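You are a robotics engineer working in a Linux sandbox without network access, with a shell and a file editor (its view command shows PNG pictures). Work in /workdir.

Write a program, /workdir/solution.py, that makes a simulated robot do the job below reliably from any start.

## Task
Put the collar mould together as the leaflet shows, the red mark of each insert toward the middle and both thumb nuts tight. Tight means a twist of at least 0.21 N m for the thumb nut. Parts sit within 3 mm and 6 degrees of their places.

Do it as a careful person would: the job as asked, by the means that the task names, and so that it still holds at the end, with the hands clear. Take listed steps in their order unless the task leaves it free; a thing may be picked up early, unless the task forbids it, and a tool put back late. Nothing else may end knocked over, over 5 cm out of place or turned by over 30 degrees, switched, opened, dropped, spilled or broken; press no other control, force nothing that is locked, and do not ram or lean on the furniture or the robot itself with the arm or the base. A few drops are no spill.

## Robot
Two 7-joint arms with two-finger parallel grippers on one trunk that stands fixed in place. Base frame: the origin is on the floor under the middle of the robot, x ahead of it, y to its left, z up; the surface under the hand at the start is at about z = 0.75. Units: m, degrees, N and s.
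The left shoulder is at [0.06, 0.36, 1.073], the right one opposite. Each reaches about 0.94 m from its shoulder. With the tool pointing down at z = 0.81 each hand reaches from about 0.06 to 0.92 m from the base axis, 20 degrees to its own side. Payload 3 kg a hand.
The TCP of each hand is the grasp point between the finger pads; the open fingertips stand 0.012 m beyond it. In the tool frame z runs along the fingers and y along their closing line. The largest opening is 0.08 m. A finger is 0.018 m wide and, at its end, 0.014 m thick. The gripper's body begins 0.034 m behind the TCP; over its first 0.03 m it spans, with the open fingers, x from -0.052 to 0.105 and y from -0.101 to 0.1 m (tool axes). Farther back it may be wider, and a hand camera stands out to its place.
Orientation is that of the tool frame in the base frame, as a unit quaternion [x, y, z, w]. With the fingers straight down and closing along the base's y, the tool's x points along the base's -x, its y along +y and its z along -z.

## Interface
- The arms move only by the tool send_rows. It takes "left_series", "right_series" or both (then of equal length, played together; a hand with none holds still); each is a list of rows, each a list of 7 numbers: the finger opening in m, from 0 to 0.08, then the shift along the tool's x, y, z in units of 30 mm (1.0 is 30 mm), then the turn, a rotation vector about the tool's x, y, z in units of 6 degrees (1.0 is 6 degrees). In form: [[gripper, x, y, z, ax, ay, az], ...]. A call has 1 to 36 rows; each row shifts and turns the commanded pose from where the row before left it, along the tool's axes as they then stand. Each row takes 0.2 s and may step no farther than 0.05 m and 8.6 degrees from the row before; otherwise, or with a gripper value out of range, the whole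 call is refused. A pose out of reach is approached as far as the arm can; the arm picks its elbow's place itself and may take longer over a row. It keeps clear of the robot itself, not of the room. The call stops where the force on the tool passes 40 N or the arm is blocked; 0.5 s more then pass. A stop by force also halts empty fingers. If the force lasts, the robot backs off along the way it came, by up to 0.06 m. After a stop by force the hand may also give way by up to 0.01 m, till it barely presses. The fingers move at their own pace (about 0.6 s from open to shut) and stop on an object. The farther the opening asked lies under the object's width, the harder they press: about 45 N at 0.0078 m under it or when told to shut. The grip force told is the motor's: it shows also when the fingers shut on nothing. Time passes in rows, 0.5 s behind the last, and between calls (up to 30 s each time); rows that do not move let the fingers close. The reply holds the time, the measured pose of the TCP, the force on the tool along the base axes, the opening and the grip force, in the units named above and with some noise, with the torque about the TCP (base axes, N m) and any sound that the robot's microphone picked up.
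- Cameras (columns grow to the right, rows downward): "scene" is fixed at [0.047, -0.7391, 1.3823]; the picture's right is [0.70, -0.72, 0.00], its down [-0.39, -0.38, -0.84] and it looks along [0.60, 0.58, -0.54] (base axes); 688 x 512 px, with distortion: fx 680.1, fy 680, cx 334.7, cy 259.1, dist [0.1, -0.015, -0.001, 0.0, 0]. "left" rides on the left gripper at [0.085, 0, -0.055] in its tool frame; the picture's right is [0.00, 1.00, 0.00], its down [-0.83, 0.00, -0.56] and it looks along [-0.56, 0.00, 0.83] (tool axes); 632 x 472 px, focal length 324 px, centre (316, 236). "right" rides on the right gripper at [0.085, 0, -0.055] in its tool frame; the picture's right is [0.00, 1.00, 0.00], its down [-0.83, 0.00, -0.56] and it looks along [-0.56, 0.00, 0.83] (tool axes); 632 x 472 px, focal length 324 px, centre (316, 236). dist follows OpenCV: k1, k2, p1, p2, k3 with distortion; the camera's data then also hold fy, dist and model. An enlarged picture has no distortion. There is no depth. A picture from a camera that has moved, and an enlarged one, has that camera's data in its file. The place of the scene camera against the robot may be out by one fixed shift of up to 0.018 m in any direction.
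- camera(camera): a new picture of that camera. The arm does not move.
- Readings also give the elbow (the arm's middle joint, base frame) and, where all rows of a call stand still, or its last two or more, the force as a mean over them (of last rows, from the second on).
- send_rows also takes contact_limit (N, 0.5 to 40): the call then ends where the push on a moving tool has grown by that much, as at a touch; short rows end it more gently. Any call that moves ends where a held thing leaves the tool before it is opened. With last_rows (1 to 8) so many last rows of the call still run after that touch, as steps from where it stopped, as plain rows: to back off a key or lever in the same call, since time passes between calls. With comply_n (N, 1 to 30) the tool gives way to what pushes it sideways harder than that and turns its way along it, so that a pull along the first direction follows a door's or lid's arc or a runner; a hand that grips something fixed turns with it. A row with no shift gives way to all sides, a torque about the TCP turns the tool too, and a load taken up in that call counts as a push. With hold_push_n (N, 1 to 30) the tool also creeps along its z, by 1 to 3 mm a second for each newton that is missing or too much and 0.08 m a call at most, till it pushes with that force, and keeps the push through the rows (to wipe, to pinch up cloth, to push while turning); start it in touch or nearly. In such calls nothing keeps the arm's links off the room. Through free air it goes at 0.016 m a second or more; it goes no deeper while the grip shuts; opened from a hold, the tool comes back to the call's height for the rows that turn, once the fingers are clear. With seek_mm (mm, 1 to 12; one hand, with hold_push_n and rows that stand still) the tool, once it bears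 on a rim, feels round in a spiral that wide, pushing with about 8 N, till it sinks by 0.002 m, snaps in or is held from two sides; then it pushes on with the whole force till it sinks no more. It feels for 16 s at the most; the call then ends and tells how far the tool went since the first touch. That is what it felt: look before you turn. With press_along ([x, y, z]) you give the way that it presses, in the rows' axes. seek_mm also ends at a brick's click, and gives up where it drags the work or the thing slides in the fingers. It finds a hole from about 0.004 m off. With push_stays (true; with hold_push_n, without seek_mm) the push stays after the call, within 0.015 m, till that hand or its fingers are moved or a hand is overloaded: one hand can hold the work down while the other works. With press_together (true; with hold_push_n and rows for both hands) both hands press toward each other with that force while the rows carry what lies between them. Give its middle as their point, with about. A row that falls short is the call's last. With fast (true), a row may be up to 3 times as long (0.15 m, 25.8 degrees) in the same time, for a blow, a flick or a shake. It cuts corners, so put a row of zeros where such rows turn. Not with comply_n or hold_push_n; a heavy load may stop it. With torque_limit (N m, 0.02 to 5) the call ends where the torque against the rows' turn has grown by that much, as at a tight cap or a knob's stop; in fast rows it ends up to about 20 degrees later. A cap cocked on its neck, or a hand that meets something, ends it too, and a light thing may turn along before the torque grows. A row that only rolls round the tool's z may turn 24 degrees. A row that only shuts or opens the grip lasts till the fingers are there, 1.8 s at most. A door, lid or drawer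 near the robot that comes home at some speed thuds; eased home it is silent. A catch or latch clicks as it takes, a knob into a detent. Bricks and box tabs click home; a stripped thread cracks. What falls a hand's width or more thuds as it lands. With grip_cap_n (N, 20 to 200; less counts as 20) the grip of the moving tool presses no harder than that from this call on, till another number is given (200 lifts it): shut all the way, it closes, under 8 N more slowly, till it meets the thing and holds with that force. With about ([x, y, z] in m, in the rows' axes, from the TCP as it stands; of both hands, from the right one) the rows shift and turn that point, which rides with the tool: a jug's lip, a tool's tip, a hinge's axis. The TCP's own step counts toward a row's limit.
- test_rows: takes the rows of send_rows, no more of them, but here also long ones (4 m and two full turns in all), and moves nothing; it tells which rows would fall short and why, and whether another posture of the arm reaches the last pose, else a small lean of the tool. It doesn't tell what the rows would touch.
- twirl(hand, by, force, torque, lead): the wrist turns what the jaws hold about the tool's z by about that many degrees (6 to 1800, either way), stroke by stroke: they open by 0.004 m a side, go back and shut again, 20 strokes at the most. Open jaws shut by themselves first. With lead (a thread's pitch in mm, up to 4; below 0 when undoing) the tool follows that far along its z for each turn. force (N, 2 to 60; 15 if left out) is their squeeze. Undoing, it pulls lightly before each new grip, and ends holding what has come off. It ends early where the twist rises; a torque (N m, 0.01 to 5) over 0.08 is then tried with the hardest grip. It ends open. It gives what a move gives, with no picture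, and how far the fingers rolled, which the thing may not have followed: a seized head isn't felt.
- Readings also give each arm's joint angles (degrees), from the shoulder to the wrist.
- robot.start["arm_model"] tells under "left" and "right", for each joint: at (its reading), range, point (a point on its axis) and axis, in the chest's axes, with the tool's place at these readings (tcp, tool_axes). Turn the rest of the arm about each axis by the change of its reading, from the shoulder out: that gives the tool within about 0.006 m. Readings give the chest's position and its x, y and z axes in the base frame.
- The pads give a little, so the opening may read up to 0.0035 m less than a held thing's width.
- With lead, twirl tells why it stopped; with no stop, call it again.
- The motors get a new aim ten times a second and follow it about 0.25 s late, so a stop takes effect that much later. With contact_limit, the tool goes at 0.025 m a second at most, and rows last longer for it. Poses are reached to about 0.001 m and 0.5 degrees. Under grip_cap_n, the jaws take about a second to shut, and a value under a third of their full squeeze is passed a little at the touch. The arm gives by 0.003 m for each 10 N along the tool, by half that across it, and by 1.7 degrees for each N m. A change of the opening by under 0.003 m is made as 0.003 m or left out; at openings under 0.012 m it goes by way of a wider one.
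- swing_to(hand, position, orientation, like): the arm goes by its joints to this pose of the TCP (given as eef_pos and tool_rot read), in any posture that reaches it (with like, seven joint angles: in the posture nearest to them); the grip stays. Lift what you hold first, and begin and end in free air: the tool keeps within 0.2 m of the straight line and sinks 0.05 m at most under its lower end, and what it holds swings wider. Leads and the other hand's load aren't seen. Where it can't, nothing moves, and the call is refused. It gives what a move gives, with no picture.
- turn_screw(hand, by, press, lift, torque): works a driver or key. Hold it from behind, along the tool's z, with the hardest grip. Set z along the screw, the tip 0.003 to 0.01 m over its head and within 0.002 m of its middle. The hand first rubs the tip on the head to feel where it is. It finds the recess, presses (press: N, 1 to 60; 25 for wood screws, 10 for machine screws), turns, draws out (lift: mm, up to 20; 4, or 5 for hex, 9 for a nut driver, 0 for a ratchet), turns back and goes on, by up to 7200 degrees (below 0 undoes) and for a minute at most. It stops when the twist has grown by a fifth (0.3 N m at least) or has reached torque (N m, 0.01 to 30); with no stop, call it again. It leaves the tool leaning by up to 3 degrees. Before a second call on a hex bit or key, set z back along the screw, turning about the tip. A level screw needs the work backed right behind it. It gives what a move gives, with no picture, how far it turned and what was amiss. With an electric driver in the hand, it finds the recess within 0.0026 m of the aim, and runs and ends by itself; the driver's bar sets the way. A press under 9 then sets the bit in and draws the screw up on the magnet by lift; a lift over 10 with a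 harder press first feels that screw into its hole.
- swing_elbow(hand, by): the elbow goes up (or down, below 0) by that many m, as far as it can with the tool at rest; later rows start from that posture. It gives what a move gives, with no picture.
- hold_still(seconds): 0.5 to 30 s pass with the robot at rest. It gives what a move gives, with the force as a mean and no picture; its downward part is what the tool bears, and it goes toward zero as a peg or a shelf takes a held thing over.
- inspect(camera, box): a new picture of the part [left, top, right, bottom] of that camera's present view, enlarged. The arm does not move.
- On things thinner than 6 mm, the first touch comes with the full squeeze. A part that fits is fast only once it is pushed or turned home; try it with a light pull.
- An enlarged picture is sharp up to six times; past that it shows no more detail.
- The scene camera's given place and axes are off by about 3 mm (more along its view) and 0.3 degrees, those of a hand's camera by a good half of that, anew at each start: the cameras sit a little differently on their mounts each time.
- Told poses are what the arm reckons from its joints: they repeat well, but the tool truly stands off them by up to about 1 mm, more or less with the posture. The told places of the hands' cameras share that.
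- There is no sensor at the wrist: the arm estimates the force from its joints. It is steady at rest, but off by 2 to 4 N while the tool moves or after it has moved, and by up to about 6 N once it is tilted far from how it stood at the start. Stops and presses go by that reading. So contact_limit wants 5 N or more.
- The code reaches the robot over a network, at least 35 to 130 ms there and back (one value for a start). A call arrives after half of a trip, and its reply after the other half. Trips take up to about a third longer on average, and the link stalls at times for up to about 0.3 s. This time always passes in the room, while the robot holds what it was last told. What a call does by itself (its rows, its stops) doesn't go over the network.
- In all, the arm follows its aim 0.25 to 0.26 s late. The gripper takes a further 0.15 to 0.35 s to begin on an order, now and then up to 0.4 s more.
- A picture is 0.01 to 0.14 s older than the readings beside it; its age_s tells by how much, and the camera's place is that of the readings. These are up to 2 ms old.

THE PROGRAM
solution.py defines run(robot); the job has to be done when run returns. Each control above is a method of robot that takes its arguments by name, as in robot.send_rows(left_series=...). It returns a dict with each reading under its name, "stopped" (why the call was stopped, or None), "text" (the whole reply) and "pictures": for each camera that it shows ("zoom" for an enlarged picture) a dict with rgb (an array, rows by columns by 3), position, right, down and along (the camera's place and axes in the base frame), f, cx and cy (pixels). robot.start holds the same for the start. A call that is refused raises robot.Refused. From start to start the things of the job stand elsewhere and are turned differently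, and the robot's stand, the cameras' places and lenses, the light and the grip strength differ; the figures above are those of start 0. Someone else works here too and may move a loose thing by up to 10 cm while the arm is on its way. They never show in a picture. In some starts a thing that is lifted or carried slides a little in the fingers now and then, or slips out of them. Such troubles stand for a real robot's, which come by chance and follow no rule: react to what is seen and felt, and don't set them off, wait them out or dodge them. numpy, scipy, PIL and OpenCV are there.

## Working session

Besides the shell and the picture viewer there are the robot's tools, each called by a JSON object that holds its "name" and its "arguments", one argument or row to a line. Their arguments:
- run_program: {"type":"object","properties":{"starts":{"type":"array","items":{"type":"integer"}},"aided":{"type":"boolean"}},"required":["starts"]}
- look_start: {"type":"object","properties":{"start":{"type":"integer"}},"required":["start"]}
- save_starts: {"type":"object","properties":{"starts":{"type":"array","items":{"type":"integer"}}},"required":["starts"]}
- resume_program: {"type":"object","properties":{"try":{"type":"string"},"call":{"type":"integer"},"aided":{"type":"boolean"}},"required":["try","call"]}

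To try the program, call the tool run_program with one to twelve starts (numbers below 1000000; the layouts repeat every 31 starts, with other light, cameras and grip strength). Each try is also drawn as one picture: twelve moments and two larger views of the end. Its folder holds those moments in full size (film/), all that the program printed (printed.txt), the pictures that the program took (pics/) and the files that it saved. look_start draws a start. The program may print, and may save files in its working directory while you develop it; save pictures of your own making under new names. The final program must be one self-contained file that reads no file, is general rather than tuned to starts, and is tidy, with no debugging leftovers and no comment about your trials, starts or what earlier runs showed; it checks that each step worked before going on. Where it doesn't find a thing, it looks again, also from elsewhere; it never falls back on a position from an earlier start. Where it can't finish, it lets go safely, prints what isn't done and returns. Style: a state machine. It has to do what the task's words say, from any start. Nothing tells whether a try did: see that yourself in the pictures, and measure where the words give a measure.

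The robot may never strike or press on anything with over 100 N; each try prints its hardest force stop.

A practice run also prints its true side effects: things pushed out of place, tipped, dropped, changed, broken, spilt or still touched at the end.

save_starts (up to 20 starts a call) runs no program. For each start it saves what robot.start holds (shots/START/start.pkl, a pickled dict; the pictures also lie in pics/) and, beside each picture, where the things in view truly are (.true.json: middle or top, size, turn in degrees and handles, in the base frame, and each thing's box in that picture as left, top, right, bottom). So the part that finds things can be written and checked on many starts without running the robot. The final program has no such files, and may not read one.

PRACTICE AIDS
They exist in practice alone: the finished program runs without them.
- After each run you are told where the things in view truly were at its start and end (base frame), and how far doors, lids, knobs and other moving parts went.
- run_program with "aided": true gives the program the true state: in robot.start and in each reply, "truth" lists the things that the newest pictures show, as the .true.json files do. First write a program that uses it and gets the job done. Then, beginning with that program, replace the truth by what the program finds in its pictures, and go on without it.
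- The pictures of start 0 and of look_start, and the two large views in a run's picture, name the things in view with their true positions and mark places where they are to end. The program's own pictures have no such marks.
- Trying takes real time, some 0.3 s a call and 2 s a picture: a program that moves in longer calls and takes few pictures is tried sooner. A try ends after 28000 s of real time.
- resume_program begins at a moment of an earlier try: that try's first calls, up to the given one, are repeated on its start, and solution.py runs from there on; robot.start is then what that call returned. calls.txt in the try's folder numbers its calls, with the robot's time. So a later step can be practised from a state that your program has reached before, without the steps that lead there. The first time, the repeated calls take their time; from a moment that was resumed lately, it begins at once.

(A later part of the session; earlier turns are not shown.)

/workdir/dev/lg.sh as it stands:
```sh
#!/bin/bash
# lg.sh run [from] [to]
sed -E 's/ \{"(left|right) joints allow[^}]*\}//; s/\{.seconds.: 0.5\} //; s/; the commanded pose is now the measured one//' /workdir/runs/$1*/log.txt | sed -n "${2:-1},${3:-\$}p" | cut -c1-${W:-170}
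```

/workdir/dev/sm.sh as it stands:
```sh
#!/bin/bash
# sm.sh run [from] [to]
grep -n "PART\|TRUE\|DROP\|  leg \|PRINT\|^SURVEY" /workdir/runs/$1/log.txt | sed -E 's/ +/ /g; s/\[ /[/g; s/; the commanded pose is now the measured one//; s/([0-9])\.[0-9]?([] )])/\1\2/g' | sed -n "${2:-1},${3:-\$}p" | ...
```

{"name": "run_program", "arguments": {
  "starts": [62,63,65,66,69,70,72,76,82,89,90,91],
  "aided": true
}}

```text
start 62: the program ran to its end; ended at 532 s after 383 calls; force stops 0; side effects: none; picture: runs/038_start62/film.png
truly, at the start (base frame, m): mould base middle [0.618, -0.021, 0.785], turned -171.0 degrees; cavity insert middle [0.708, 0.147, 0.763], turned -9.0 degrees; core pin middle [0.574, -0.21, 0.774], turned -67.0 degrees; guide pin middle [0.652, -0.431, 0.77], turned 163.0 degrees; cavity insert middle [0.631, 0.192, 0.763], turned 97.0 degrees; core pin middle [0.59, -0.246, 0.774], turned -67.0 degrees; guide pin middle [0.73, -0.332, 0.77], turned 75.0 degrees; cover plate middle [0.522, 0.239, 0.756], turned -98.0 degrees; sprue bush middle [0.617, -0.54, 0.761], turned -39.0 degrees; thumb nut middle [0.493, -0.287, 0.759], turned 87.0 degrees; thumb nut middle [0.603, -0.449, 0.759], turned -137.0 degrees; pin block middle [0.607, -0.288, 0.758], turned -67.0 degrees; leaflet middle [0.865, -0.107, 0.883], turned -91.0 degrees
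truly, at the end (base frame, m): mould base middle [0.618, -0.021, 0.785], turned -171.0 degrees; cavity insert middle [0.583, -0.027, 0.779], turned 9.0 degrees; core pin middle [0.583, -0.027, 0.786], turned -66.0 degrees; guide pin middle [0.545, -0.033, 0.786], turned 156.0 degrees; cavity insert middle [0.654, -0.015, 0.779], turned -171.0 degrees; core pin middle [0.653, -0.016, 0.786], turned -66.0 degrees; guide pin middle [0.691, -0.01, 0.786], turned 69.0 degrees; cover plate middle [0.618, -0.022, 0.798], turned -171.0 degrees; sprue bush middle [0.618, -0.022, 0.804], turned -29.0 degrees; thumb nut middle [0.521, -0.036, 0.813], turned 73.0 degrees; thumb nut middle [0.715, -0.006, 0.813], turned -154.0 degrees; pin block middle [0.607, -0.288, 0.758], turned -67.0 degrees; leaflet middle [0.865, -0.107, 0.883], turned -91.0 degrees
the cavity insert is in its place
the cavity insert is in its place
the core pin is in its place
the core pin is in its place
the guide pin is in its place
the guide pin is in its place
the cover plate is in its place
the sprue bush is not where it was
the sprue bush is in its place
the thumb nut is in its place
the thumb nut is tight
the thumb nut is in its place
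the thumb nut is tight
the mould is together and both nuts are tight
t=532

start 63: the program ran to its end; ended at 4110 s after 3029 calls; force stops 1, the hardest at 40 N; side effects: none; picture: runs/038_start63/film.png
truly, at the start (base frame, m): mould base middle [0.757, -0.129, 0.785], turned -24.0 degrees; cavity insert middle [0.893, 0.178, 0.763], turned 28.0 degrees; core pin middle [0.725, -0.272, 0.774], turned -88.0 degrees; guide pin middle [0.666, -0.25, 0.77], turned 82.0 degrees; cavity insert middle [0.914, 0.303, 0.763], turned 92.0 degrees; core pin middle [0.726, -0.311, 0.774], turned -88.0 degrees; guide pin middle [0.86, -0.286, 0.77], turned 148.0 degrees; cover plate middle [0.7, 0.228, 0.756], turned -111.0 degrees; sprue bush middle [0.812, -0.27, 0.761], turned 1.0 degrees; thumb nut middle [0.651, -0.325, 0.759], turned 162.0 degrees; thumb nut middle [0.856, -0.391, 0.759], turned 17.0 degrees; pin block middle [0.727, -0.356, 0.758], turned -88.0 degrees
truly, at the end (base frame, m): mould base middle [0.743, -0.07, 0.785], turned -52.0 degrees; cavity insert middle [0.766, -0.098, 0.779], turned 128.0 degrees; core pin middle [0.724, -0.272, 0.774], turned -76.0 degrees; guide pin middle [0.666, -0.25, 0.77], turned 82.0 degrees; cavity insert middle [0.721, -0.041, 0.779], turned -52.0 degrees; core pin middle [0.766, -0.098, 0.786], turned -82.0 degrees; guide pin middle [0.86, -0.286, 0.77], turned 148.0 degrees; cover plate middle [0.7, 0.228, 0.756], turned -111.0 degrees; sprue bush middle [0.812, -0.27, 0.761], turned 1.0 degrees; thumb nut middle [0.651, -0.325, 0.759], turned 162.0 degrees; thumb nut middle [0.856, -0.391, 0.759], turned 17.0 degrees; pin block middle [0.727, -0.356, 0.758], turned -88.0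 degrees
the cavity insert is in its place
the cavity insert is in its place
carry: the right hand did not get through: stopped in row 2 (right hand): the held thing left the tool; the commanded pose is now the measured one
the core pin is in its place
no core pin is found where a hand can take it
no core pin is found where a hand can take it
grasp: the fingers did not take the core pin
no core pin is found where a hand can take it
no core pin is found where a hand can take it
no core pin is found where a hand can take it
not done: placing a core pin, placing a guide pin, placing a guide pin, placing a cover plate, placing a sprue bush, placing a thumb nut, placing a thumb nut, tightening a thumb nut, tightening a thumb nut
t=4110

start 65: the program ran to its end; ended at 687 s after 436 calls; force stops 0; side effects: none; picture: runs/038_start65/film.png
truly, at the start (base frame, m): mould base middle [0.672, -0.081, 0.785], turned -90.0 degrees; cavity insert middle [0.561, -0.081, 0.763], turned -19.0 degrees; core pin middle [0.685, -0.272, 0.774], turned -90.0 degrees; guide pin middle [0.741, -0.415, 0.77], turned 92.0 degrees; cavity insert middle [0.697, 0.126, 0.763], turned -121.0 degrees; core pin middle [0.685, -0.311, 0.774], turned -90.0 degrees; guide pin middle [0.827, -0.366, 0.77], turned 14.0 degrees; cover plate middle [0.773, 0.293, 0.756], turned 26.0 degrees; sprue bush middle [0.763, -0.181, 0.761], turned 80.0 degrees; thumb nut middle [0.604, -0.24, 0.759], turned -23.0 degrees; thumb nut middle [0.537, -0.378, 0.759], turned -35.0 degrees; pin block middle [0.685, -0.356, 0.758], turned -90.0 degrees
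truly, at the end (base frame, m): mould base middle [0.671, -0.082, 0.785], turned -90.0 degrees; core pin middle [0.672, -0.118, 0.786], turned -88.0 degrees; guide pin middle [0.671, -0.156, 0.786], turned 104.0 degrees; core pin middle [0.671, -0.046, 0.786], turned -88.0 degrees; guide pin middle [0.672, -0.008, 0.786], turned 29.0 degrees; cover plate middle [0.671, -0.082, 0.798], turned 90.0 degrees; sprue bush middle [0.671, -0.083, 0.804], turned 95.0 degrees; thumb nut middle [0.672, -0.18, 0.813], turned -49.0 degrees; thumb nut middle [0.671, 0.016, 0.813], turned -53.0 degrees; pin block middle [0.685, -0.356, 0.758], turned -90.0 degrees
the cavity insert is in its place
the cavity insert is in its place
the core pin is in its place
the core pin is in its place
the guide pin is in its place
the guide pin is in its place
the cover plate is in its place
the sprue bush is in its place
the thumb nut is in its place
tighten: the nut is not tight
the thumb nut is tight
the thumb nut is in its place
the thumb nut is tight
the mould is together and both nuts are tight
t=687

start 66: the program ran to its end; ended at 514 s after 359 calls; force stops 0; side effects: none; picture: runs/038_start66/film.png
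truly, at the start (base frame, m): mould base middle [0.597, 0.012, 0.785], turned -35.0 degrees; cavity insert middle [0.633, 0.331, 0.763], turned 50.0 degrees; core pin middle [0.701, -0.209, 0.774], turned -102.0 degrees; guide pin middle [0.609, -0.22, 0.77], turned -16.0 degrees; cavity insert middle [0.56, 0.446, 0.763], turned 66.0 degrees; core pin middle [0.693, -0.247, 0.774], turned -102.0 degrees; guide pin middle [0.628, -0.135, 0.77], turned 113.0 degrees; cover plate middle [0.603, 0.224, 0.756], turned -16.0 degrees; sprue bush middle [0.718, -0.15, 0.761], turned 31.0 degrees; thumb nut middle [0.529, -0.14, 0.759], turned -57.0 degrees; thumb nut middle [0.579, -0.365, 0.759], turned 129.0 degrees; leaflet middle [0.856, -0.064, 0.883], turned -89.0 degrees; pin block middle [0.683, -0.291, 0.758], turned -102.0 degrees
truly, at the end (base frame, m): mould base middle [0.597, 0.012, 0.785], turned -35.0 degrees; cavity insert middle [0.567, 0.033, 0.779], turned -35.0 degrees; core pin middle [0.567, 0.033, 0.786], turned -95.0 degrees; guide pin middle [0.536, 0.054, 0.786], turned -5.0 degrees; cavity insert middle [0.626, -0.008, 0.779], turned 145.0 degrees; core pin middle [0.626, -0.008, 0.786], turned -95.0 degrees; guide pin middle [0.657, -0.03, 0.786], turned 138.0 degrees; cover plate middle [0.597, 0.012, 0.798], turned -35.0 degrees; sprue bush middle [0.597, 0.012, 0.804], turned 42.0 degrees; thumb nut middle [0.677, -0.044, 0.813], turned -84.0 degrees; thumb nut middle [0.517, 0.068, 0.813], turned 107.0 degrees; pin block middle [0.683, -0.291, 0.758], turned -102.0 degrees; leaflet middle [0.856, -0.064, 0.883], turned -89.0 degrees
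the cavity insert is in its place
the cavity insert is in its place
the core pin is in its place
the core pin is in its place
the guide pin is in its place
the guide pin is in its place
the cover plate is in its place
the sprue bush is in its place
the thumb nut is in its place
the thumb nut is tight
the thumb nut is in its place
the thumb nut is tight
the mould is together and both nuts are tight
t=514

start 69: the program ran to its end; ended at 521 s after 362 calls; force stops 0; side effects: none; picture: runs/038_start69/film.png
truly, at the start (base frame, m): mould base middle [0.657, 0.048, 0.785], turned -80.0 degrees; cavity insert middle [0.754, 0.269, 0.763], turned -12.0 degrees; core pin middle [0.632, -0.146, 0.774], turned -88.0 degrees; guide pin middle [0.771, 0.096, 0.77], turned -17.0 degrees; cavity insert middle [0.663, 0.275, 0.763], turned 77.0 degrees; core pin middle [0.633, -0.185, 0.774], turned -88.0 degrees; guide pin middle [0.539, -0.239, 0.77], turned -99.0 degrees; cover plate middle [0.569, 0.308, 0.756], turned 91.0 degrees; sprue bush middle [0.539, -0.022, 0.761], turned 146.0 degrees; thumb nut middle [0.791, -0.208, 0.759], turned 165.0 degrees; thumb nut middle [0.717, -0.328, 0.759], turned -146.0 degrees; pin block middle [0.634, -0.23, 0.758], turned -88.0 degrees; leaflet middle [0.906, 0.062, 0.883], turned -92.0 degrees
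truly, at the end (base frame, m): mould base middle [0.658, 0.048, 0.785], turned -80.0 degrees; cavity insert middle [0.651, 0.084, 0.779], turned -80.0 degrees; core pin middle [0.652, 0.084, 0.786], turned -80.0 degrees; guide pin middle [0.645, 0.121, 0.786], turned -82.0 degrees; cavity insert middle [0.664, 0.013, 0.779], turned 100.0 degrees; core pin middle [0.664, 0.013, 0.786], turned -80.0 degrees; guide pin middle [0.671, -0.025, 0.786], turned -89.0 degrees; cover plate middle [0.658, 0.048, 0.798], turned 100.0 degrees; sprue bush middle [0.659, 0.048, 0.804], turned 141.0 degrees; thumb nut middle [0.675, -0.048, 0.813], turned 151.0 degrees; thumb nut middle [0.641, 0.145, 0.813], turned -159.0 degrees; pin block middle [0.634, -0.23, 0.758], turned -88.0 degrees
the cavity insert is in its place
the cavity insert is in its place
the core pin is in its place
the core pin is in its place
the guide pin is in its place
the guide pin is in its place
the cover plate is in its place
the sprue bush is in its place
the thumb nut is in its place
the thumb nut is tight
the thumb nut is in its place
the thumb nut is tight
the mould is together and both nuts are tight
t=521

start 70: the program ran to its end; ended at 617 s after 430 calls; force stops 0; side effects: none; picture: runs/038_start70/film.png
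truly, at the start (base frame, m): mould base middle [0.745, -0.02, 0.785], turned -163.0 degrees; cavity insert middle [0.752, 0.147, 0.763], turned 174.0 degrees; core pin middle [0.818, -0.245, 0.774], turned -84.0 degrees; guide pin middle [0.647, -0.31, 0.77], turned -71.0 degrees; cavity insert middle [0.821, 0.366, 0.763], turned -131.0 degrees; core pin middle [0.822, -0.284, 0.774], turned -84.0 degrees; guide pin middle [0.746, -0.321, 0.77], turned 62.0 degrees; cover plate middle [0.654, 0.236, 0.756], turned -94.0 degrees; sprue bush middle [0.807, -0.171, 0.761], turned 30.0 degrees; thumb nut middle [0.754, -0.174, 0.759], turned 23.0 degrees; thumb nut middle [0.68, -0.232, 0.759], turned -18.0 degrees
truly, at the end (base frame, m): mould base middle [0.722, -0.021, 0.785], turned -117.0 degrees; core pin middle [0.738, 0.011, 0.786], turned -86.0 degrees; core pin middle [0.706, -0.054, 0.786], turned -86.0 degrees; guide pin middle [0.755, 0.045, 0.786], turned 66.0 degrees; cover plate middle [0.722, -0.021, 0.798], turned -117.0 degrees; sprue bush middle [0.721, -0.022, 0.804], turned 34.0 degrees; thumb nut middle [0.765, 0.066, 0.813], turned -38.0 degrees; thumb nut middle [0.678, -0.109, 0.813], turned -35.0 degrees; pin block middle [0.826, -0.329, 0.758], turned -84.0 degrees
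the cavity insert is in its place
the cavity insert is in its place
the core pin is in its place
the core pin is in its place
the guide pin is in its place
the guide pin is in its place
the cover plate is in its place
the sprue bush is in its place
the thumb nut is in its place
the thumb nut is tight
the thumb nut is in its place
the thumb nut is tight
the mould is together and both nuts are tight
t=617

start 72: the program ran to its end; ended at 1000 s after 187 calls; force stops 0; side effects: none; picture: runs/038_start72/film.png
truly, at the start (base frame, m): mould base middle [0.798, 0.057, 0.785], turned -84.0 degrees; cavity insert middle [0.832, 0.324, 0.763], turned -14.0 degrees; core pin middle [0.805, -0.135, 0.774], turned -85.0 degrees; guide pin middle [0.834, -0.092, 0.77], turned -63.0 degrees; cavity insert middle [0.95, 0.416, 0.763], turned 99.0 degrees; core pin middle [0.809, -0.174, 0.774], turned -85.0 degrees; guide pin middle [0.746, -0.353, 0.77], turned -150.0 degrees; cover plate middle [0.646, 0.269, 0.756], turned 88.0 degrees; sprue bush middle [0.637, -0.256, 0.761], turned -168.0 degrees; thumb nut middle [0.664, 0.057, 0.759], turned 128.0 degrees; thumb nut middle [0.655, -0.18, 0.759], turned 85.0 degrees; pin block middle [0.813, -0.219, 0.758], turned -85.0 degrees
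truly, at the end (base frame, m): mould base middle [0.726, -0.007, 0.785], turned -111.0 degrees; cavity insert middle [0.713, -0.04, 0.779], turned 68.0 degrees; core pin middle [0.805, -0.135, 0.774], turned -85.0 degrees; guide pin middle [0.834, -0.092, 0.77], turned -63.0 degrees; cavity insert middle [0.95, 0.416, 0.763], turned 99.0 degrees; core pin middle [0.809, -0.174, 0.774], turned -85.0 degrees; guide pin middle [0.746, -0.353, 0.77], turned -150.0 degrees; cover plate middle [0.646, 0.269, 0.756], turned 88.0 degrees; sprue bush middle [0.637, -0.256, 0.761], turned -168.0 degrees; thumb nut middle [0.664, 0.057, 0.759], turned 128.0 degrees; thumb nut middle [0.655, -0.18, 0.759], turned 85.0 degrees; pin block middle [0.813, -0.219, 0.758], turned -85.0 degrees
the cavity insert is in its place
not done: placing a cavity insert, placing a core pin, placing a core pin, placing a guide pin, placing a guide pin, placing a cover plate, placing a sprue bush, placing a thumb nut, placing a thumb nut, tightening a thumb nut, tightening a thumb nut
t=1000

start 76: the program ran to its end; ended at 514 s after 383 calls; force stops 0; side effects: none; picture: runs/038_start76/film.png
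truly, at the start (base frame, m): mould base middle [0.645, -0.043, 0.785], turned -13.0 degrees; cavity insert middle [0.736, 0.171, 0.763], turned -32.0 degrees; core pin middle [0.654, -0.194, 0.774], turned -116.0 degrees; guide pin middle [0.751, -0.315, 0.77], turned 5.0 degrees; cavity insert middle [0.804, 0.299, 0.763], turned 28.0 degrees; core pin middle [0.637, -0.229, 0.774], turned -116.0 degrees; guide pin middle [0.797, -0.282, 0.77], turned -150.0 degrees; cover plate middle [0.572, 0.212, 0.756], turned -84.0 degrees; sprue bush middle [0.685, -0.402, 0.761], turned -164.0 degrees; thumb nut middle [0.613, -0.427, 0.759], turned 129.0 degrees; thumb nut middle [0.767, -0.453, 0.759], turned -150.0 degrees; pin block middle [0.618, -0.27, 0.758], turned -116.0 degrees; leaflet middle [0.902, -0.026, 0.883], turned -93.0 degrees
truly, at the end (base frame, m): mould base middle [0.645, -0.043, 0.785], turned -13.0 degrees; cavity insert middle [0.681, -0.051, 0.779], turned 167.0 degrees; core pin middle [0.681, -0.051, 0.786], turned -118.0 degrees; guide pin middle [0.718, -0.06, 0.786], turned 7.0 degrees; cavity insert middle [0.611, -0.035, 0.779], turned -14.0 degrees; core pin middle [0.61, -0.035, 0.786], turned -118.0 degrees; guide pin middle [0.574, -0.026, 0.786], turned -179.0 degrees; cover plate middle [0.646, -0.043, 0.798], turned -13.0 degrees; sprue bush middle [0.646, -0.044, 0.804], turned -162.0 degrees; thumb nut middle [0.741, -0.066, 0.813], turned 111.0 degrees; thumb nut middle [0.55, -0.02, 0.813], turned -166.0 degrees; pin block middle [0.617, -0.27, 0.758], turned -116.0 degrees
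the cavity insert is not where it was
the cavity insert is in its place
the cavity insert is in its place
the core pin is in its place
the core pin is in its place
the guide pin is in its place
the guide pin is in its place
the cover plate is in its place
the sprue bush is in its place
the thumb nut is in its place
the thumb nut is tight
the thumb nut is in its place
the thumb nut is tight
the mould is together and both nuts are tight
t=514

start 82: the program ran to its end; ended at 529 s after 384 calls; force stops 0; side effects: none; picture: runs/038_start82/film.png
truly, at the start (base frame, m): mould base middle [0.632, -0.051, 0.785], turned -99.0 degrees; cavity insert middle [0.52, -0.055, 0.763], turned 20.0 degrees; core pin middle [0.542, -0.253, 0.774], turned -87.0 degrees; guide pin middle [0.608, -0.267, 0.77], turned 156.0 degrees; cavity insert middle [0.732, 0.237, 0.763], turned -33.0 degrees; core pin middle [0.544, -0.292, 0.774], turned -87.0 degrees; guide pin middle [0.525, -0.176, 0.77], turned -51.0 degrees; cover plate middle [0.561, 0.215, 0.756], turned -122.0 degrees; sprue bush middle [0.661, -0.466, 0.761], turned -97.0 degrees; thumb nut middle [0.475, -0.132, 0.759], turned -39.0 degrees; thumb nut middle [0.478, -0.38, 0.759], turned -172.0 degrees; pin block middle [0.546, -0.337, 0.758], turned -87.0 degrees; leaflet middle [0.83, -0.041, 0.883], turned -84.0 degrees
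truly, at the end (base frame, m): mould base middle [0.632, -0.052, 0.785], turned -99.0 degrees; core pin middle [0.626, -0.088, 0.786], turned -84.0 degrees; guide pin middle [0.643, 0.021, 0.786], turned 162.0 degrees; core pin middle [0.638, -0.016, 0.786], turned -84.0 degrees; guide pin middle [0.621, -0.125, 0.786], turned -44.0 degrees; cover plate middle [0.633, -0.053, 0.798], turned -99.0 degrees; sprue bush middle [0.633, -0.053, 0.804], turned -90.0 degrees; thumb nut middle [0.647, 0.045, 0.813], turned -70.0 degrees; thumb nut middle [0.617, -0.149, 0.813], turned 170.0 degrees; pin block middle [0.546, -0.337, 0.758], turned -87.0 degrees; leaflet middle [0.83, -0.041, 0.883], turned -84.0 degrees
the cavity insert is in its place
the cavity insert is in its place
the core pin is in its place
the core pin is in its place
the guide pin is in its place
the guide pin is in its place
the cover plate is in its place
the sprue bush is in its place
the thumb nut is in its place
the thumb nut is tight
the thumb nut is not where it was
the thumb nut is in its place
the thumb nut is tight
the mould is together and both nuts are tight
t=529

start 89: the program ran to its end; ended at 486 s after 356 calls; force stops 0; side effects: none; picture: runs/038_start89/film.png
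truly, at the start (base frame, m): mould base middle [0.651, 0.109, 0.785], turned 163.0 degrees; cavity insert middle [0.745, 0.26, 0.763], turned 87.0 degrees; core pin middle [0.716, -0.02, 0.774], turned -77.0 degrees; guide pin middle [0.643, -0.179, 0.77], turned 134.0 degrees; cavity insert middle [0.763, 0.369, 0.763], turned -51.0 degrees; core pin middle [0.725, -0.058, 0.774], turned -77.0 degrees; guide pin middle [0.647, -0.005, 0.77], turned -64.0 degrees; cover plate middle [0.571, 0.324, 0.756], turned 87.0 degrees; sprue bush middle [0.529, -0.035, 0.761], turned 69.0 degrees; thumb nut middle [0.574, -0.118, 0.759], turned -102.0 degrees; thumb nut middle [0.803, -0.254, 0.759], turned -46.0 degrees; pin block middle [0.735, -0.102, 0.758], turned -77.0 degrees
truly, at the end (base frame, m): mould base middle [0.651, 0.109, 0.785], turned 163.0 degrees; core pin middle [0.686, 0.098, 0.786], turned -76.0 degrees; guide pin middle [0.581, 0.131, 0.786], turned 133.0 degrees; cavity insert middle [0.686, 0.099, 0.779], turned 164.0 degrees; guide pin middle [0.722, 0.087, 0.786], turned -65.0 degrees; cover plate middle [0.652, 0.109, 0.798], turned 163.0 degrees; sprue bush middle [0.652, 0.109, 0.804], turned 67.0 degrees; thumb nut middle [0.745, 0.081, 0.813], turned -127.0 degrees; thumb nut middle [0.558, 0.138, 0.813], turned -72.0 degrees; pin block middle [0.735, -0.102, 0.758], turned -77.0 degrees
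the cavity insert is in its place
the cavity insert is in its place
the core pin is in its place
the core pin is in its place
the guide pin is in its place
the guide pin is in its place
the cover plate is in its place
the sprue bush is in its place
the thumb nut is in its place
the thumb nut is tight
the thumb nut is in its place
the thumb nut is tight
the mould is together and both nuts are tight
t=486

start 90: the program ran to its end; ended at 526 s after 358 calls; force stops 0; side effects: none; picture: runs/038_start90/film.png
truly, at the start (base frame, m): mould base middle [0.685, 0.042, 0.785], turned -94.0 degrees; cavity insert middle [0.576, -0.037, 0.763], turned 155.0 degrees; core pin middle [0.656, -0.204, 0.774], turned -94.0 degrees; guide pin middle [0.821, -0.274, 0.77], turned -2.0 degrees; cavity insert middle [0.777, 0.321, 0.763], turned -78.0 degrees; core pin middle [0.654, -0.243, 0.774], turned -94.0 degrees; guide pin middle [0.725, -0.155, 0.77], turned 80.0 degrees; cover plate middle [0.532, 0.175, 0.756], turned 93.0 degrees; sprue bush middle [0.838, -0.349, 0.761], turned -121.0 degrees; thumb nut middle [0.644, -0.136, 0.759], turned 164.0 degrees; thumb nut middle [0.574, -0.173, 0.759], turned -94.0 degrees; pin block middle [0.651, -0.288, 0.758], turned -94.0 degrees; leaflet middle [0.906, 0.011, 0.883], turned -92.0 degrees
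truly, at the end (base frame, m): mould base middle [0.685, 0.042, 0.785], turned -94.0 degrees; core pin middle [0.682, 0.005, 0.786], turned -94.0 degrees; guide pin middle [0.69, 0.116, 0.786], turned 9.0 degrees; core pin middle [0.687, 0.078, 0.786], turned -94.0 degrees; guide pin middle [0.68, -0.032, 0.786], turned 76.0 degrees; cover plate middle [0.685, 0.042, 0.798], turned 86.0 degrees; sprue bush middle [0.685, 0.042, 0.804], turned -124.0 degrees; thumb nut middle [0.678, -0.056, 0.813], turned 137.0 degrees; thumb nut middle [0.691, 0.14, 0.813], turned -120.0 degrees; pin block middle [0.651, -0.288, 0.758], turned -94.0 degrees
the cavity insert is in its place
the cavity insert is in its place
the core pin is in its place
the core pin is in its place
the guide pin is in its place
the guide pin is in its place
the cover plate is in its place
the sprue bush is in its place
the thumb nut is in its place
the thumb nut is tight
the thumb nut is in its place
the thumb nut is tight
the mould is together and both nuts are tight
t=526

start 91: the program ran to its end; ended at 555 s after 387 calls; force stops 0; side effects: none; picture: runs/038_start91/film.png
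truly, at the start (base frame, m): mould base middle [0.7, -0.005, 0.785], turned -1.0 degrees; cavity insert middle [0.702, 0.106, 0.763], turned -11.0 degrees; core pin middle [0.8, -0.188, 0.774], turned -90.0 degrees; guide pin middle [0.685, -0.197, 0.77], turned -131.0 degrees; cavity insert middle [0.691, 0.221, 0.763], turned 174.0 degrees; core pin middle [0.8, -0.227, 0.774], turned -90.0 degrees; guide pin middle [0.573, -0.149, 0.77], turned -168.0 degrees; cover plate middle [0.701, 0.349, 0.756], turned -166.0 degrees; sprue bush middle [0.609, -0.212, 0.761], turned -6.0 degrees; thumb nut middle [0.784, -0.133, 0.759], turned 66.0 degrees; thumb nut middle [0.722, -0.121, 0.759], turned -1.0 degrees; leaflet middle [0.967, -0.088, 0.883], turned -90.0 degrees
truly, at the end (base frame, m): mould base middle [0.693, 0.05, 0.785], turned 24.0 degrees; core pin middle [0.726, 0.065, 0.786], turned -96.0 degrees; guide pin middle [0.625, 0.02, 0.786], turned -137.0 degrees; core pin middle [0.66, 0.035, 0.786], turned -81.0 degrees; guide pin middle [0.761, 0.08, 0.786], turned -174.0 degrees; cover plate middle [0.693, 0.05, 0.798], turned -156.0 degrees; sprue bush middle [0.693, 0.051, 0.804], turned 3.0 degrees; thumb nut middle [0.782, 0.09, 0.813], turned 100.0 degrees; thumb nut middle [0.603, 0.011, 0.813], turned -31.0 degrees; pin block middle [0.801, -0.272, 0.758], turned -89.0 degrees
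the cavity insert is in its place
the cavity insert is in its place
the core pin is in its place
the core pin is in its place
the guide pin is in its place
the guide pin is in its place
the cover plate is in its place
the sprue bush is in its place
the thumb nut is in its place
the thumb nut is tight
the thumb nut is in its place
the thumb nut is tight
the mould is together and both nuts are tight
t=555
```

```bash
cd /workdir; W=200 dev/sm.sh 038_start72 | head -14; W=220 dev/lg.sh 038_start72 | sed -n '112,135p'
```

```text
1:SURVEY t=0 call None
16: leg mould base right cost 1 grasp (806 -40 48 y5 t20) goal (724 -9 0 y67 t0) table
32:SURVEY t=41 call 26
49: leg cavity insert left cost 2 grasp (831 323 28 y-13 t0) goal (712 -40 16 y69 t0) seat
84:PRINT the cavity insert is in its place
207:PRINT not done: placing a cavity insert, placing a core pin, placing a core pin, placing a guide pin, placing a guide pin, placing a cover plate, placing a sprue bush, placing a thumb nut, placing
CHOOSE t=98 call 94
CHOOSE t=98 call 95
CHOOSE t=98 call 96
CHOOSE t=98 call 97
CHOOSE t=98 call 98
CHOOSE t=98 call 99
CHOOSE t=98 call 100
CHOOSE t=98 call 101
CHOOSE t=98 call 102
CHOOSE t=98 call 103
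CHOOSE t=98 call 104
CHOOSE t=98 call 105
CHOOSE t=98 call 106
CHOOSE t=98 call 107
CHOOSE t=98 call 108
CHOOSE t=98 call 109
CHOOSE t=98 call 110
CHOOSE t=98 call 111
CHOOSE t=98 call 112
CHOOSE t=98 call 113
CHOOSE t=98 call 114
CHOOSE t=98 call 115
CHOOSE t=98 call 116
CHOOSE t=98 call 117
```

```bash
cd /workdir && W=190 dev/sm.sh 038_start63 | sed -n 1,60p | grep -v "None at" ; grep -n "leads" runs/038_start63/log.txt | head -2 | cut -c1-700; grep -n "PART" runs/038_start63/log.txt | awk '{print}' | grep -E "at \[ ?7[12][0-9]\.?[0-9]? +-2[67][0-9]" | cut -c1-170 | head
```

```text
1:SURVEY t=0 call None
16: leg mould base left cost 0 grasp (667 -89 46 y-23 t0) goal (735 -7 0 y122 t0) table
31:SURVEY t=41 call 25
49: leg mould base right cost 1 grasp (820 -136 47 y43 t10) goal (734 -70 0 y125 t0) table
65:SURVEY t=84 call 54
82: leg cavity insert left cost 14 grasp (891 178 27 y-31 t29) goal (812 145 0 y90 t0) table
111: leg cavity insert left cost 5 grasp (812 146 27 y-90 t20) goal (764 -98 16 y128 t0) seat
162:PRINT the cavity insert is in its place
166: leg cavity insert left cost 10 grasp (912 304 27 y-28 t29) goal (752 65 0 y-0 t0) table
197: leg cavity insert left cost 0 grasp (752 65 28 y-0 t0) goal (721 -41 16 y-51 t0) seat
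231:PRINT the cavity insert is in its place
238: leg core pin right cost 0 grasp (725 -271 44 y62 t0) goal (765 -98 16 y98 t0) seat
250:PRINT carry: the right hand did not get through: stopped in row 2 (right hand): the held thing left the tool
255:SURVEY t=272 call 193
619: leg core pin right cost 0 grasp (726 -311 44 y47 t0) goal (766 -98 16 y98 t0) seat
654:PRINT the core pin is in its place
656:PRINT no core pin is found where a hand can take it
657:SURVEY t=856 call 639
272:  leads [('core', array([765.8, -98.5,  36.5]), True), ('core', array([720.7, -41.6,  36.5]), True), ('core', array([ 718. , -257. ,   21.5]), False), ('core', array([ 698. , -282. ,   21.5]), False), ('core', array([ 724.2, -248.2,    4.5]), False), ('core', array([ 723.7, -271.6,   23. ]), False), ('core', array([ 725.5, -449.5,   21.5]), False), ('core', array([ 933. , -264.5,   34.5]), False), ('core', array([698. , -29.5,  34.5]), False), ('core', array([ 844.2, -402. ,   21.5]), False), ('core', array([600.5, 353. ,   4.5]), False), ('core', array([781.8, -78.2,  34.5]), False), ('core', array([739.2, -93.2,  34.5]), False), ('core', array([593. , 263. ,   4.5]), False), ('core', a
686:  leads [('core', array([720.5, -41.4,  36.5]), True), ('core', array([739.2, -92. ,  34.5]), False), ('core', array([784.2, -83.2,  34.5]), False), ('core', array([698. , -30.8,  34.5]), False), ('core', array([765.5, -97.5,  48. ]), False), ('core', array([ 719.2, -254.5,   21.5]), False), ('core', array([ 781.8, -110.8,   46.5]), False), ('core', array([711.8, -15.8,  34.5]), False), ('core', array([ 740.5, -102. ,   46.5]), False), ('core', array([593. , 378. ,   4.5]), False), ('core', array([ 698. , -279.5,   21.5]), False), ('core', array([593. , 263. ,   4.5]), False), ('core', array([ 644.2, -303.2,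    4.5]), False), ('core', array([ 735.5, -448.2,   21.5]), False), ('core', arr
329:    PART case 3 core pin None at [ 723.7 -271.6   23. ] in base [-145.4  141.5   23. ] truth off [ 0.3 -0.4  1. ] tilt 0
870:    PART case 48 core pin None at [ 725.1 -271.2   24.5] in base [-146.5  140.6   24.5] truth off [-1.1 -0.8 -0.5] tilt 0
1257:    PART case 82 core pin None at [ 725.  -271.5   24.5] in base [-147.3  140.3   24.5] truth off [-1.  -0.5 -0.5] tilt 0
1716:    PART case 115 core pin None at [ 725.1 -271.4   24.5] in base [-147.3  140.2   24.5] truth off [-1.1 -0.6 -0.5] tilt 0
2116:    PART case 149 core pin None at [ 725.  -271.1   24.5] in base [-147.2  140.3   24.5] truth off [-1.  -0.9 -0.5] tilt 0
2518:    PART case 181 core pin None at [ 725.2 -271.1   24.5] in base [-147.6  139.2   24.5] truth off [-1.2 -0.9 -0.5] tilt 0
```

```bash
cd /workdir && n=$(grep -n "not tight" runs/038_start65/log.txt | head -1 | cut -d: -f1); W=200 dev/lg.sh 038_start65 $((n-48)) $((n+2)) | cut -c1-190
```

```text
  #271 302.8 r send_12 {'torque_limit': 0.35} (672.3 -179.7 71.3 y-68.2 t0.3) o30.2 g20 F[3 0 1] T-0.10 el[ 272 -204  516]   
    STROKE 260 turned 260 stop 0 nut yaw -137.0 z 0.815
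  #272 307.1 r send_13  (671.5 -179.1 71.5 y-168.4 t0.1) o30.2 g20 F[1 0 1] T0.04 el[ 313 -337  528]   
  #273 310.1 r send_12 {'torque_limit': 0.35} (671.9 -179.1 71.2 y-68.8 t0.3) o30.2 g20 F[2 3 0] T0.13 el[ 273 -207  517]   
    STROKE 260 turned 260 stop 0 nut yaw -36.0 z 0.814
TIGHTEN t=310 call 273
  #274 314.7 r send_13  (671.1 -179.2 71.4 y-168.0 t0.0) o30.6 g21 F[ 0 -1  0] T0.06 el[ 314 -340  527]   
  #275 318.9 r send_18 {'torque_limit': 0.3} (672.0 -178.3 71.3 y91.8 t0.0) o30.6 g20 F[3 2 1] T-0.03 el[ 300 -288  532]   
    STROKE 100 turned 100 stop 0 nut yaw -136.0 z 0.814
  #276 322.0 r send_7  (671.4 -179.0 71.9 y-168.2 t0.2) o29.9 g20 F[0 0 0] T-0.01 el[ 314 -339  528]   
  #277 326.2 r send_18 {'torque_limit': 0.3} (671.8 -178.5 71.7 y91.6 t0.2) o29.9 g20 F[0 2 0] T0.00 el[ 301 -291  532]   
    STROKE 100 turned 100 stop 0 nut yaw 124.0 z 0.813
  #278 329.4 r send_7  (671.5 -178.9 71.8 y-168.6 t0.3) o30.2 g20 F[0 3 0] T0.02 el[ 315 -343  527]   
  #279 333.5 r send_18 {'torque_limit': 0.3} (671.8 -178.7 71.6 y91.5 t0.2) o30.2 g20 F[1 3 0] T-0.03 el[ 301 -292  533]   
    STROKE 100 turned 100 stop 0 nut yaw 24.0 z 0.813
  #280 336.5 r send_7  (671.2 -179.2 71.0 y-168.3 t0.3) o30.2 g20 F[-1  0  0] T0.06 el[ 314 -340  528]   
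  #281 341.5 r send_18 {'torque_limit': 0.3} (671.9 -179.4 71.1 y91.7 t0.4) o30.6 g20 F[5 0 0] T0.08 el[ 300 -289  533]   
    STROKE 100 turned 100 stop 0 nut yaw -38.0 z 0.813
  #282 345.1 r send_7  (671.5 -179.1 71.3 y-168.4 t0.3) o30.6 g20 F[0 0 1] T-0.12 el[ 314 -340  527]   
  #283 351.2 r send_18 {'torque_limit': 0.3} (671.9 -179.8 71.6 y91.6 t0.0) o30.6 g20 F[5 0 0] T0.05 el[ 300 -290  533]   
    STROKE 100 turned 100 stop 0 nut yaw -39.0 z 0.813
  #284 354.2 r send_7  (671.1 -179.0 71.9 y-168.4 t0.2) o30.2 g20 F[-3  1  1] T0.02 el[ 314 -340  528]   
  #285 360.4 r send_18 {'torque_limit': 0.3} (671.8 -179.2 71.8 y91.8 t0.2) o30.6 g20 F[1 0 1] T0.18 el[ 301 -293  533]   
    STROKE 100 turned 100 stop 0 nut yaw -39.0 z 0.813
  #286 363.5 r send_7  (671.9 -178.8 71.3 y-168.7 t0.2) o30.2 g20 F[1 1 0] T0.03 el[ 315 -342  526]   
  #287 369.7 r send_18 {'torque_limit': 0.3} (671.9 -179.7 71.6 y98.5 t0.2) o30.6 g20 F[ 0 -1  1] T-0.02 el[ 302 -294  533]  stopped in row 18 (right hand): the torque grew by the amount ask
    STROKE 100 turned 93 stop 1 nut yaw -40.0 z 0.813
  #288 372.5 r send_6  (672.0 -178.8 71.9 y-168.3 t0.4) o30.2 g20 F[-1  1  0] T0.04 el[ 315 -341  527]   
  #289 378.7 r send_18 {'torque_limit': 0.3} (672.0 -180.0 71.9 y91.8 t0.3) o30.6 g20 F[ 0 -1  0] T0.17 el[ 300 -291  533]   
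    STROKE 100 turned 100 stop 0 nut yaw -41.0 z 0.813
  #290 381.8 r send_7  (671.4 -178.7 71.4 y-168.6 t0.5) o30.2 g20 F[-2  1  0] T-0.04 el[ 314 -342  527]   
  #291 388.8 r send_18 {'torque_limit': 0.3} (671.8 -179.8 71.6 y91.6 t0.4) o30.6 g20 F[ 0 -1  1] T0.09 el[ 301 -294  533]   
    STROKE 100 turned 100 stop 0 nut yaw -41.0 z 0.813
  #292 392.0 r send_7  (671.5 -178.9 71.0 y-168.8 t0.4) o30.2 g20 F[0 2 1] T-0.14 el[ 315 -344  526]   
  #293 393.1 r send_18 {'torque_limit': 0.3} (672.0 -178.8 71.0 y-170.4 t0.3) o30.6 g20 F[1 1 2] T-0.07 el[ 316 -344  526]  stopped in row 3 (right hand): the torque grew by the amount asked
    STROKE 100 turned 2 stop 1 nut yaw -41.0 z 0.813
  #294 394.9 r send_3  (671.9 -178.8 71.0 y-168.8 t0.3) o30.2 g21 F[ 0 -1  2] T0.01 el[ 316 -345  525]   
  #295 398.4 r send_18 {'torque_limit': 0.3} (671.9 -179.1 71.1 y147.5 t0.2) o30.2 g20 F[ 0 -1  0] T-0.10 el[ 311 -324  529]  stopped in row 9 (right hand): the torque grew by the amount ask
    STROKE 100 turned 44 stop 1 nut yaw -42.0 z 0.813
  #296 400.9 r send_4  (671.7 -178.8 71.2 y-168.1 t0.3) o30.2 g20 F[ 0 -2  1] T0.15 el[ 317 -349  524]   
  #297 405.1 r send_18 {'torque_limit': 0.3} (671.6 -178.9 71.4 y91.8 t0.2) o30.6 g19 F[ 0 -1  0] T0.07 el[ 303 -297  532]   
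    STROKE 100 turned 100 stop 0 nut yaw -42.0 z 0.813
  #298 406.1 r send_1  (671.6 -178.9 71.4 y91.8 t0.2) o42.5 g0 F[ 1 -1  0] T-0.03 el[ 303 -297  532]   
  #299 407.6 r send_4  (671.3 -178.9 115.4 y91.8 t0.2) o42.5 g0 F[ 0 -1 -1] T-0.11 el[ 285 -302  553]   
  #300 408.6 r hold_0 (671.5 -178.8 115.5 y91.8 t0.2) o42.5 g0 F[ 0 -1  0] T-0.11 el[ 285 -302  553]   
    fit v[65] n2210 (670.3 -82.1 -0.5 y90.2 t0.1) moved [-0.2  0.7 -0.5] share 0.67
    fit v[65, 66] n184 (671.5 -179.9 53.1 y90.2 t0.9) moved [ 0.8  0.4 -0.5] share 0.82
    fit v[65, 66] n184 (671.5 -179.9 53.2 y90.2 t0.9) moved [ 0.8  0.4 -0.9] share 0.81
PRINT tighten: the nut is not tight
RECOVER t=409 call 302
SURVEY t=409 call 302
```

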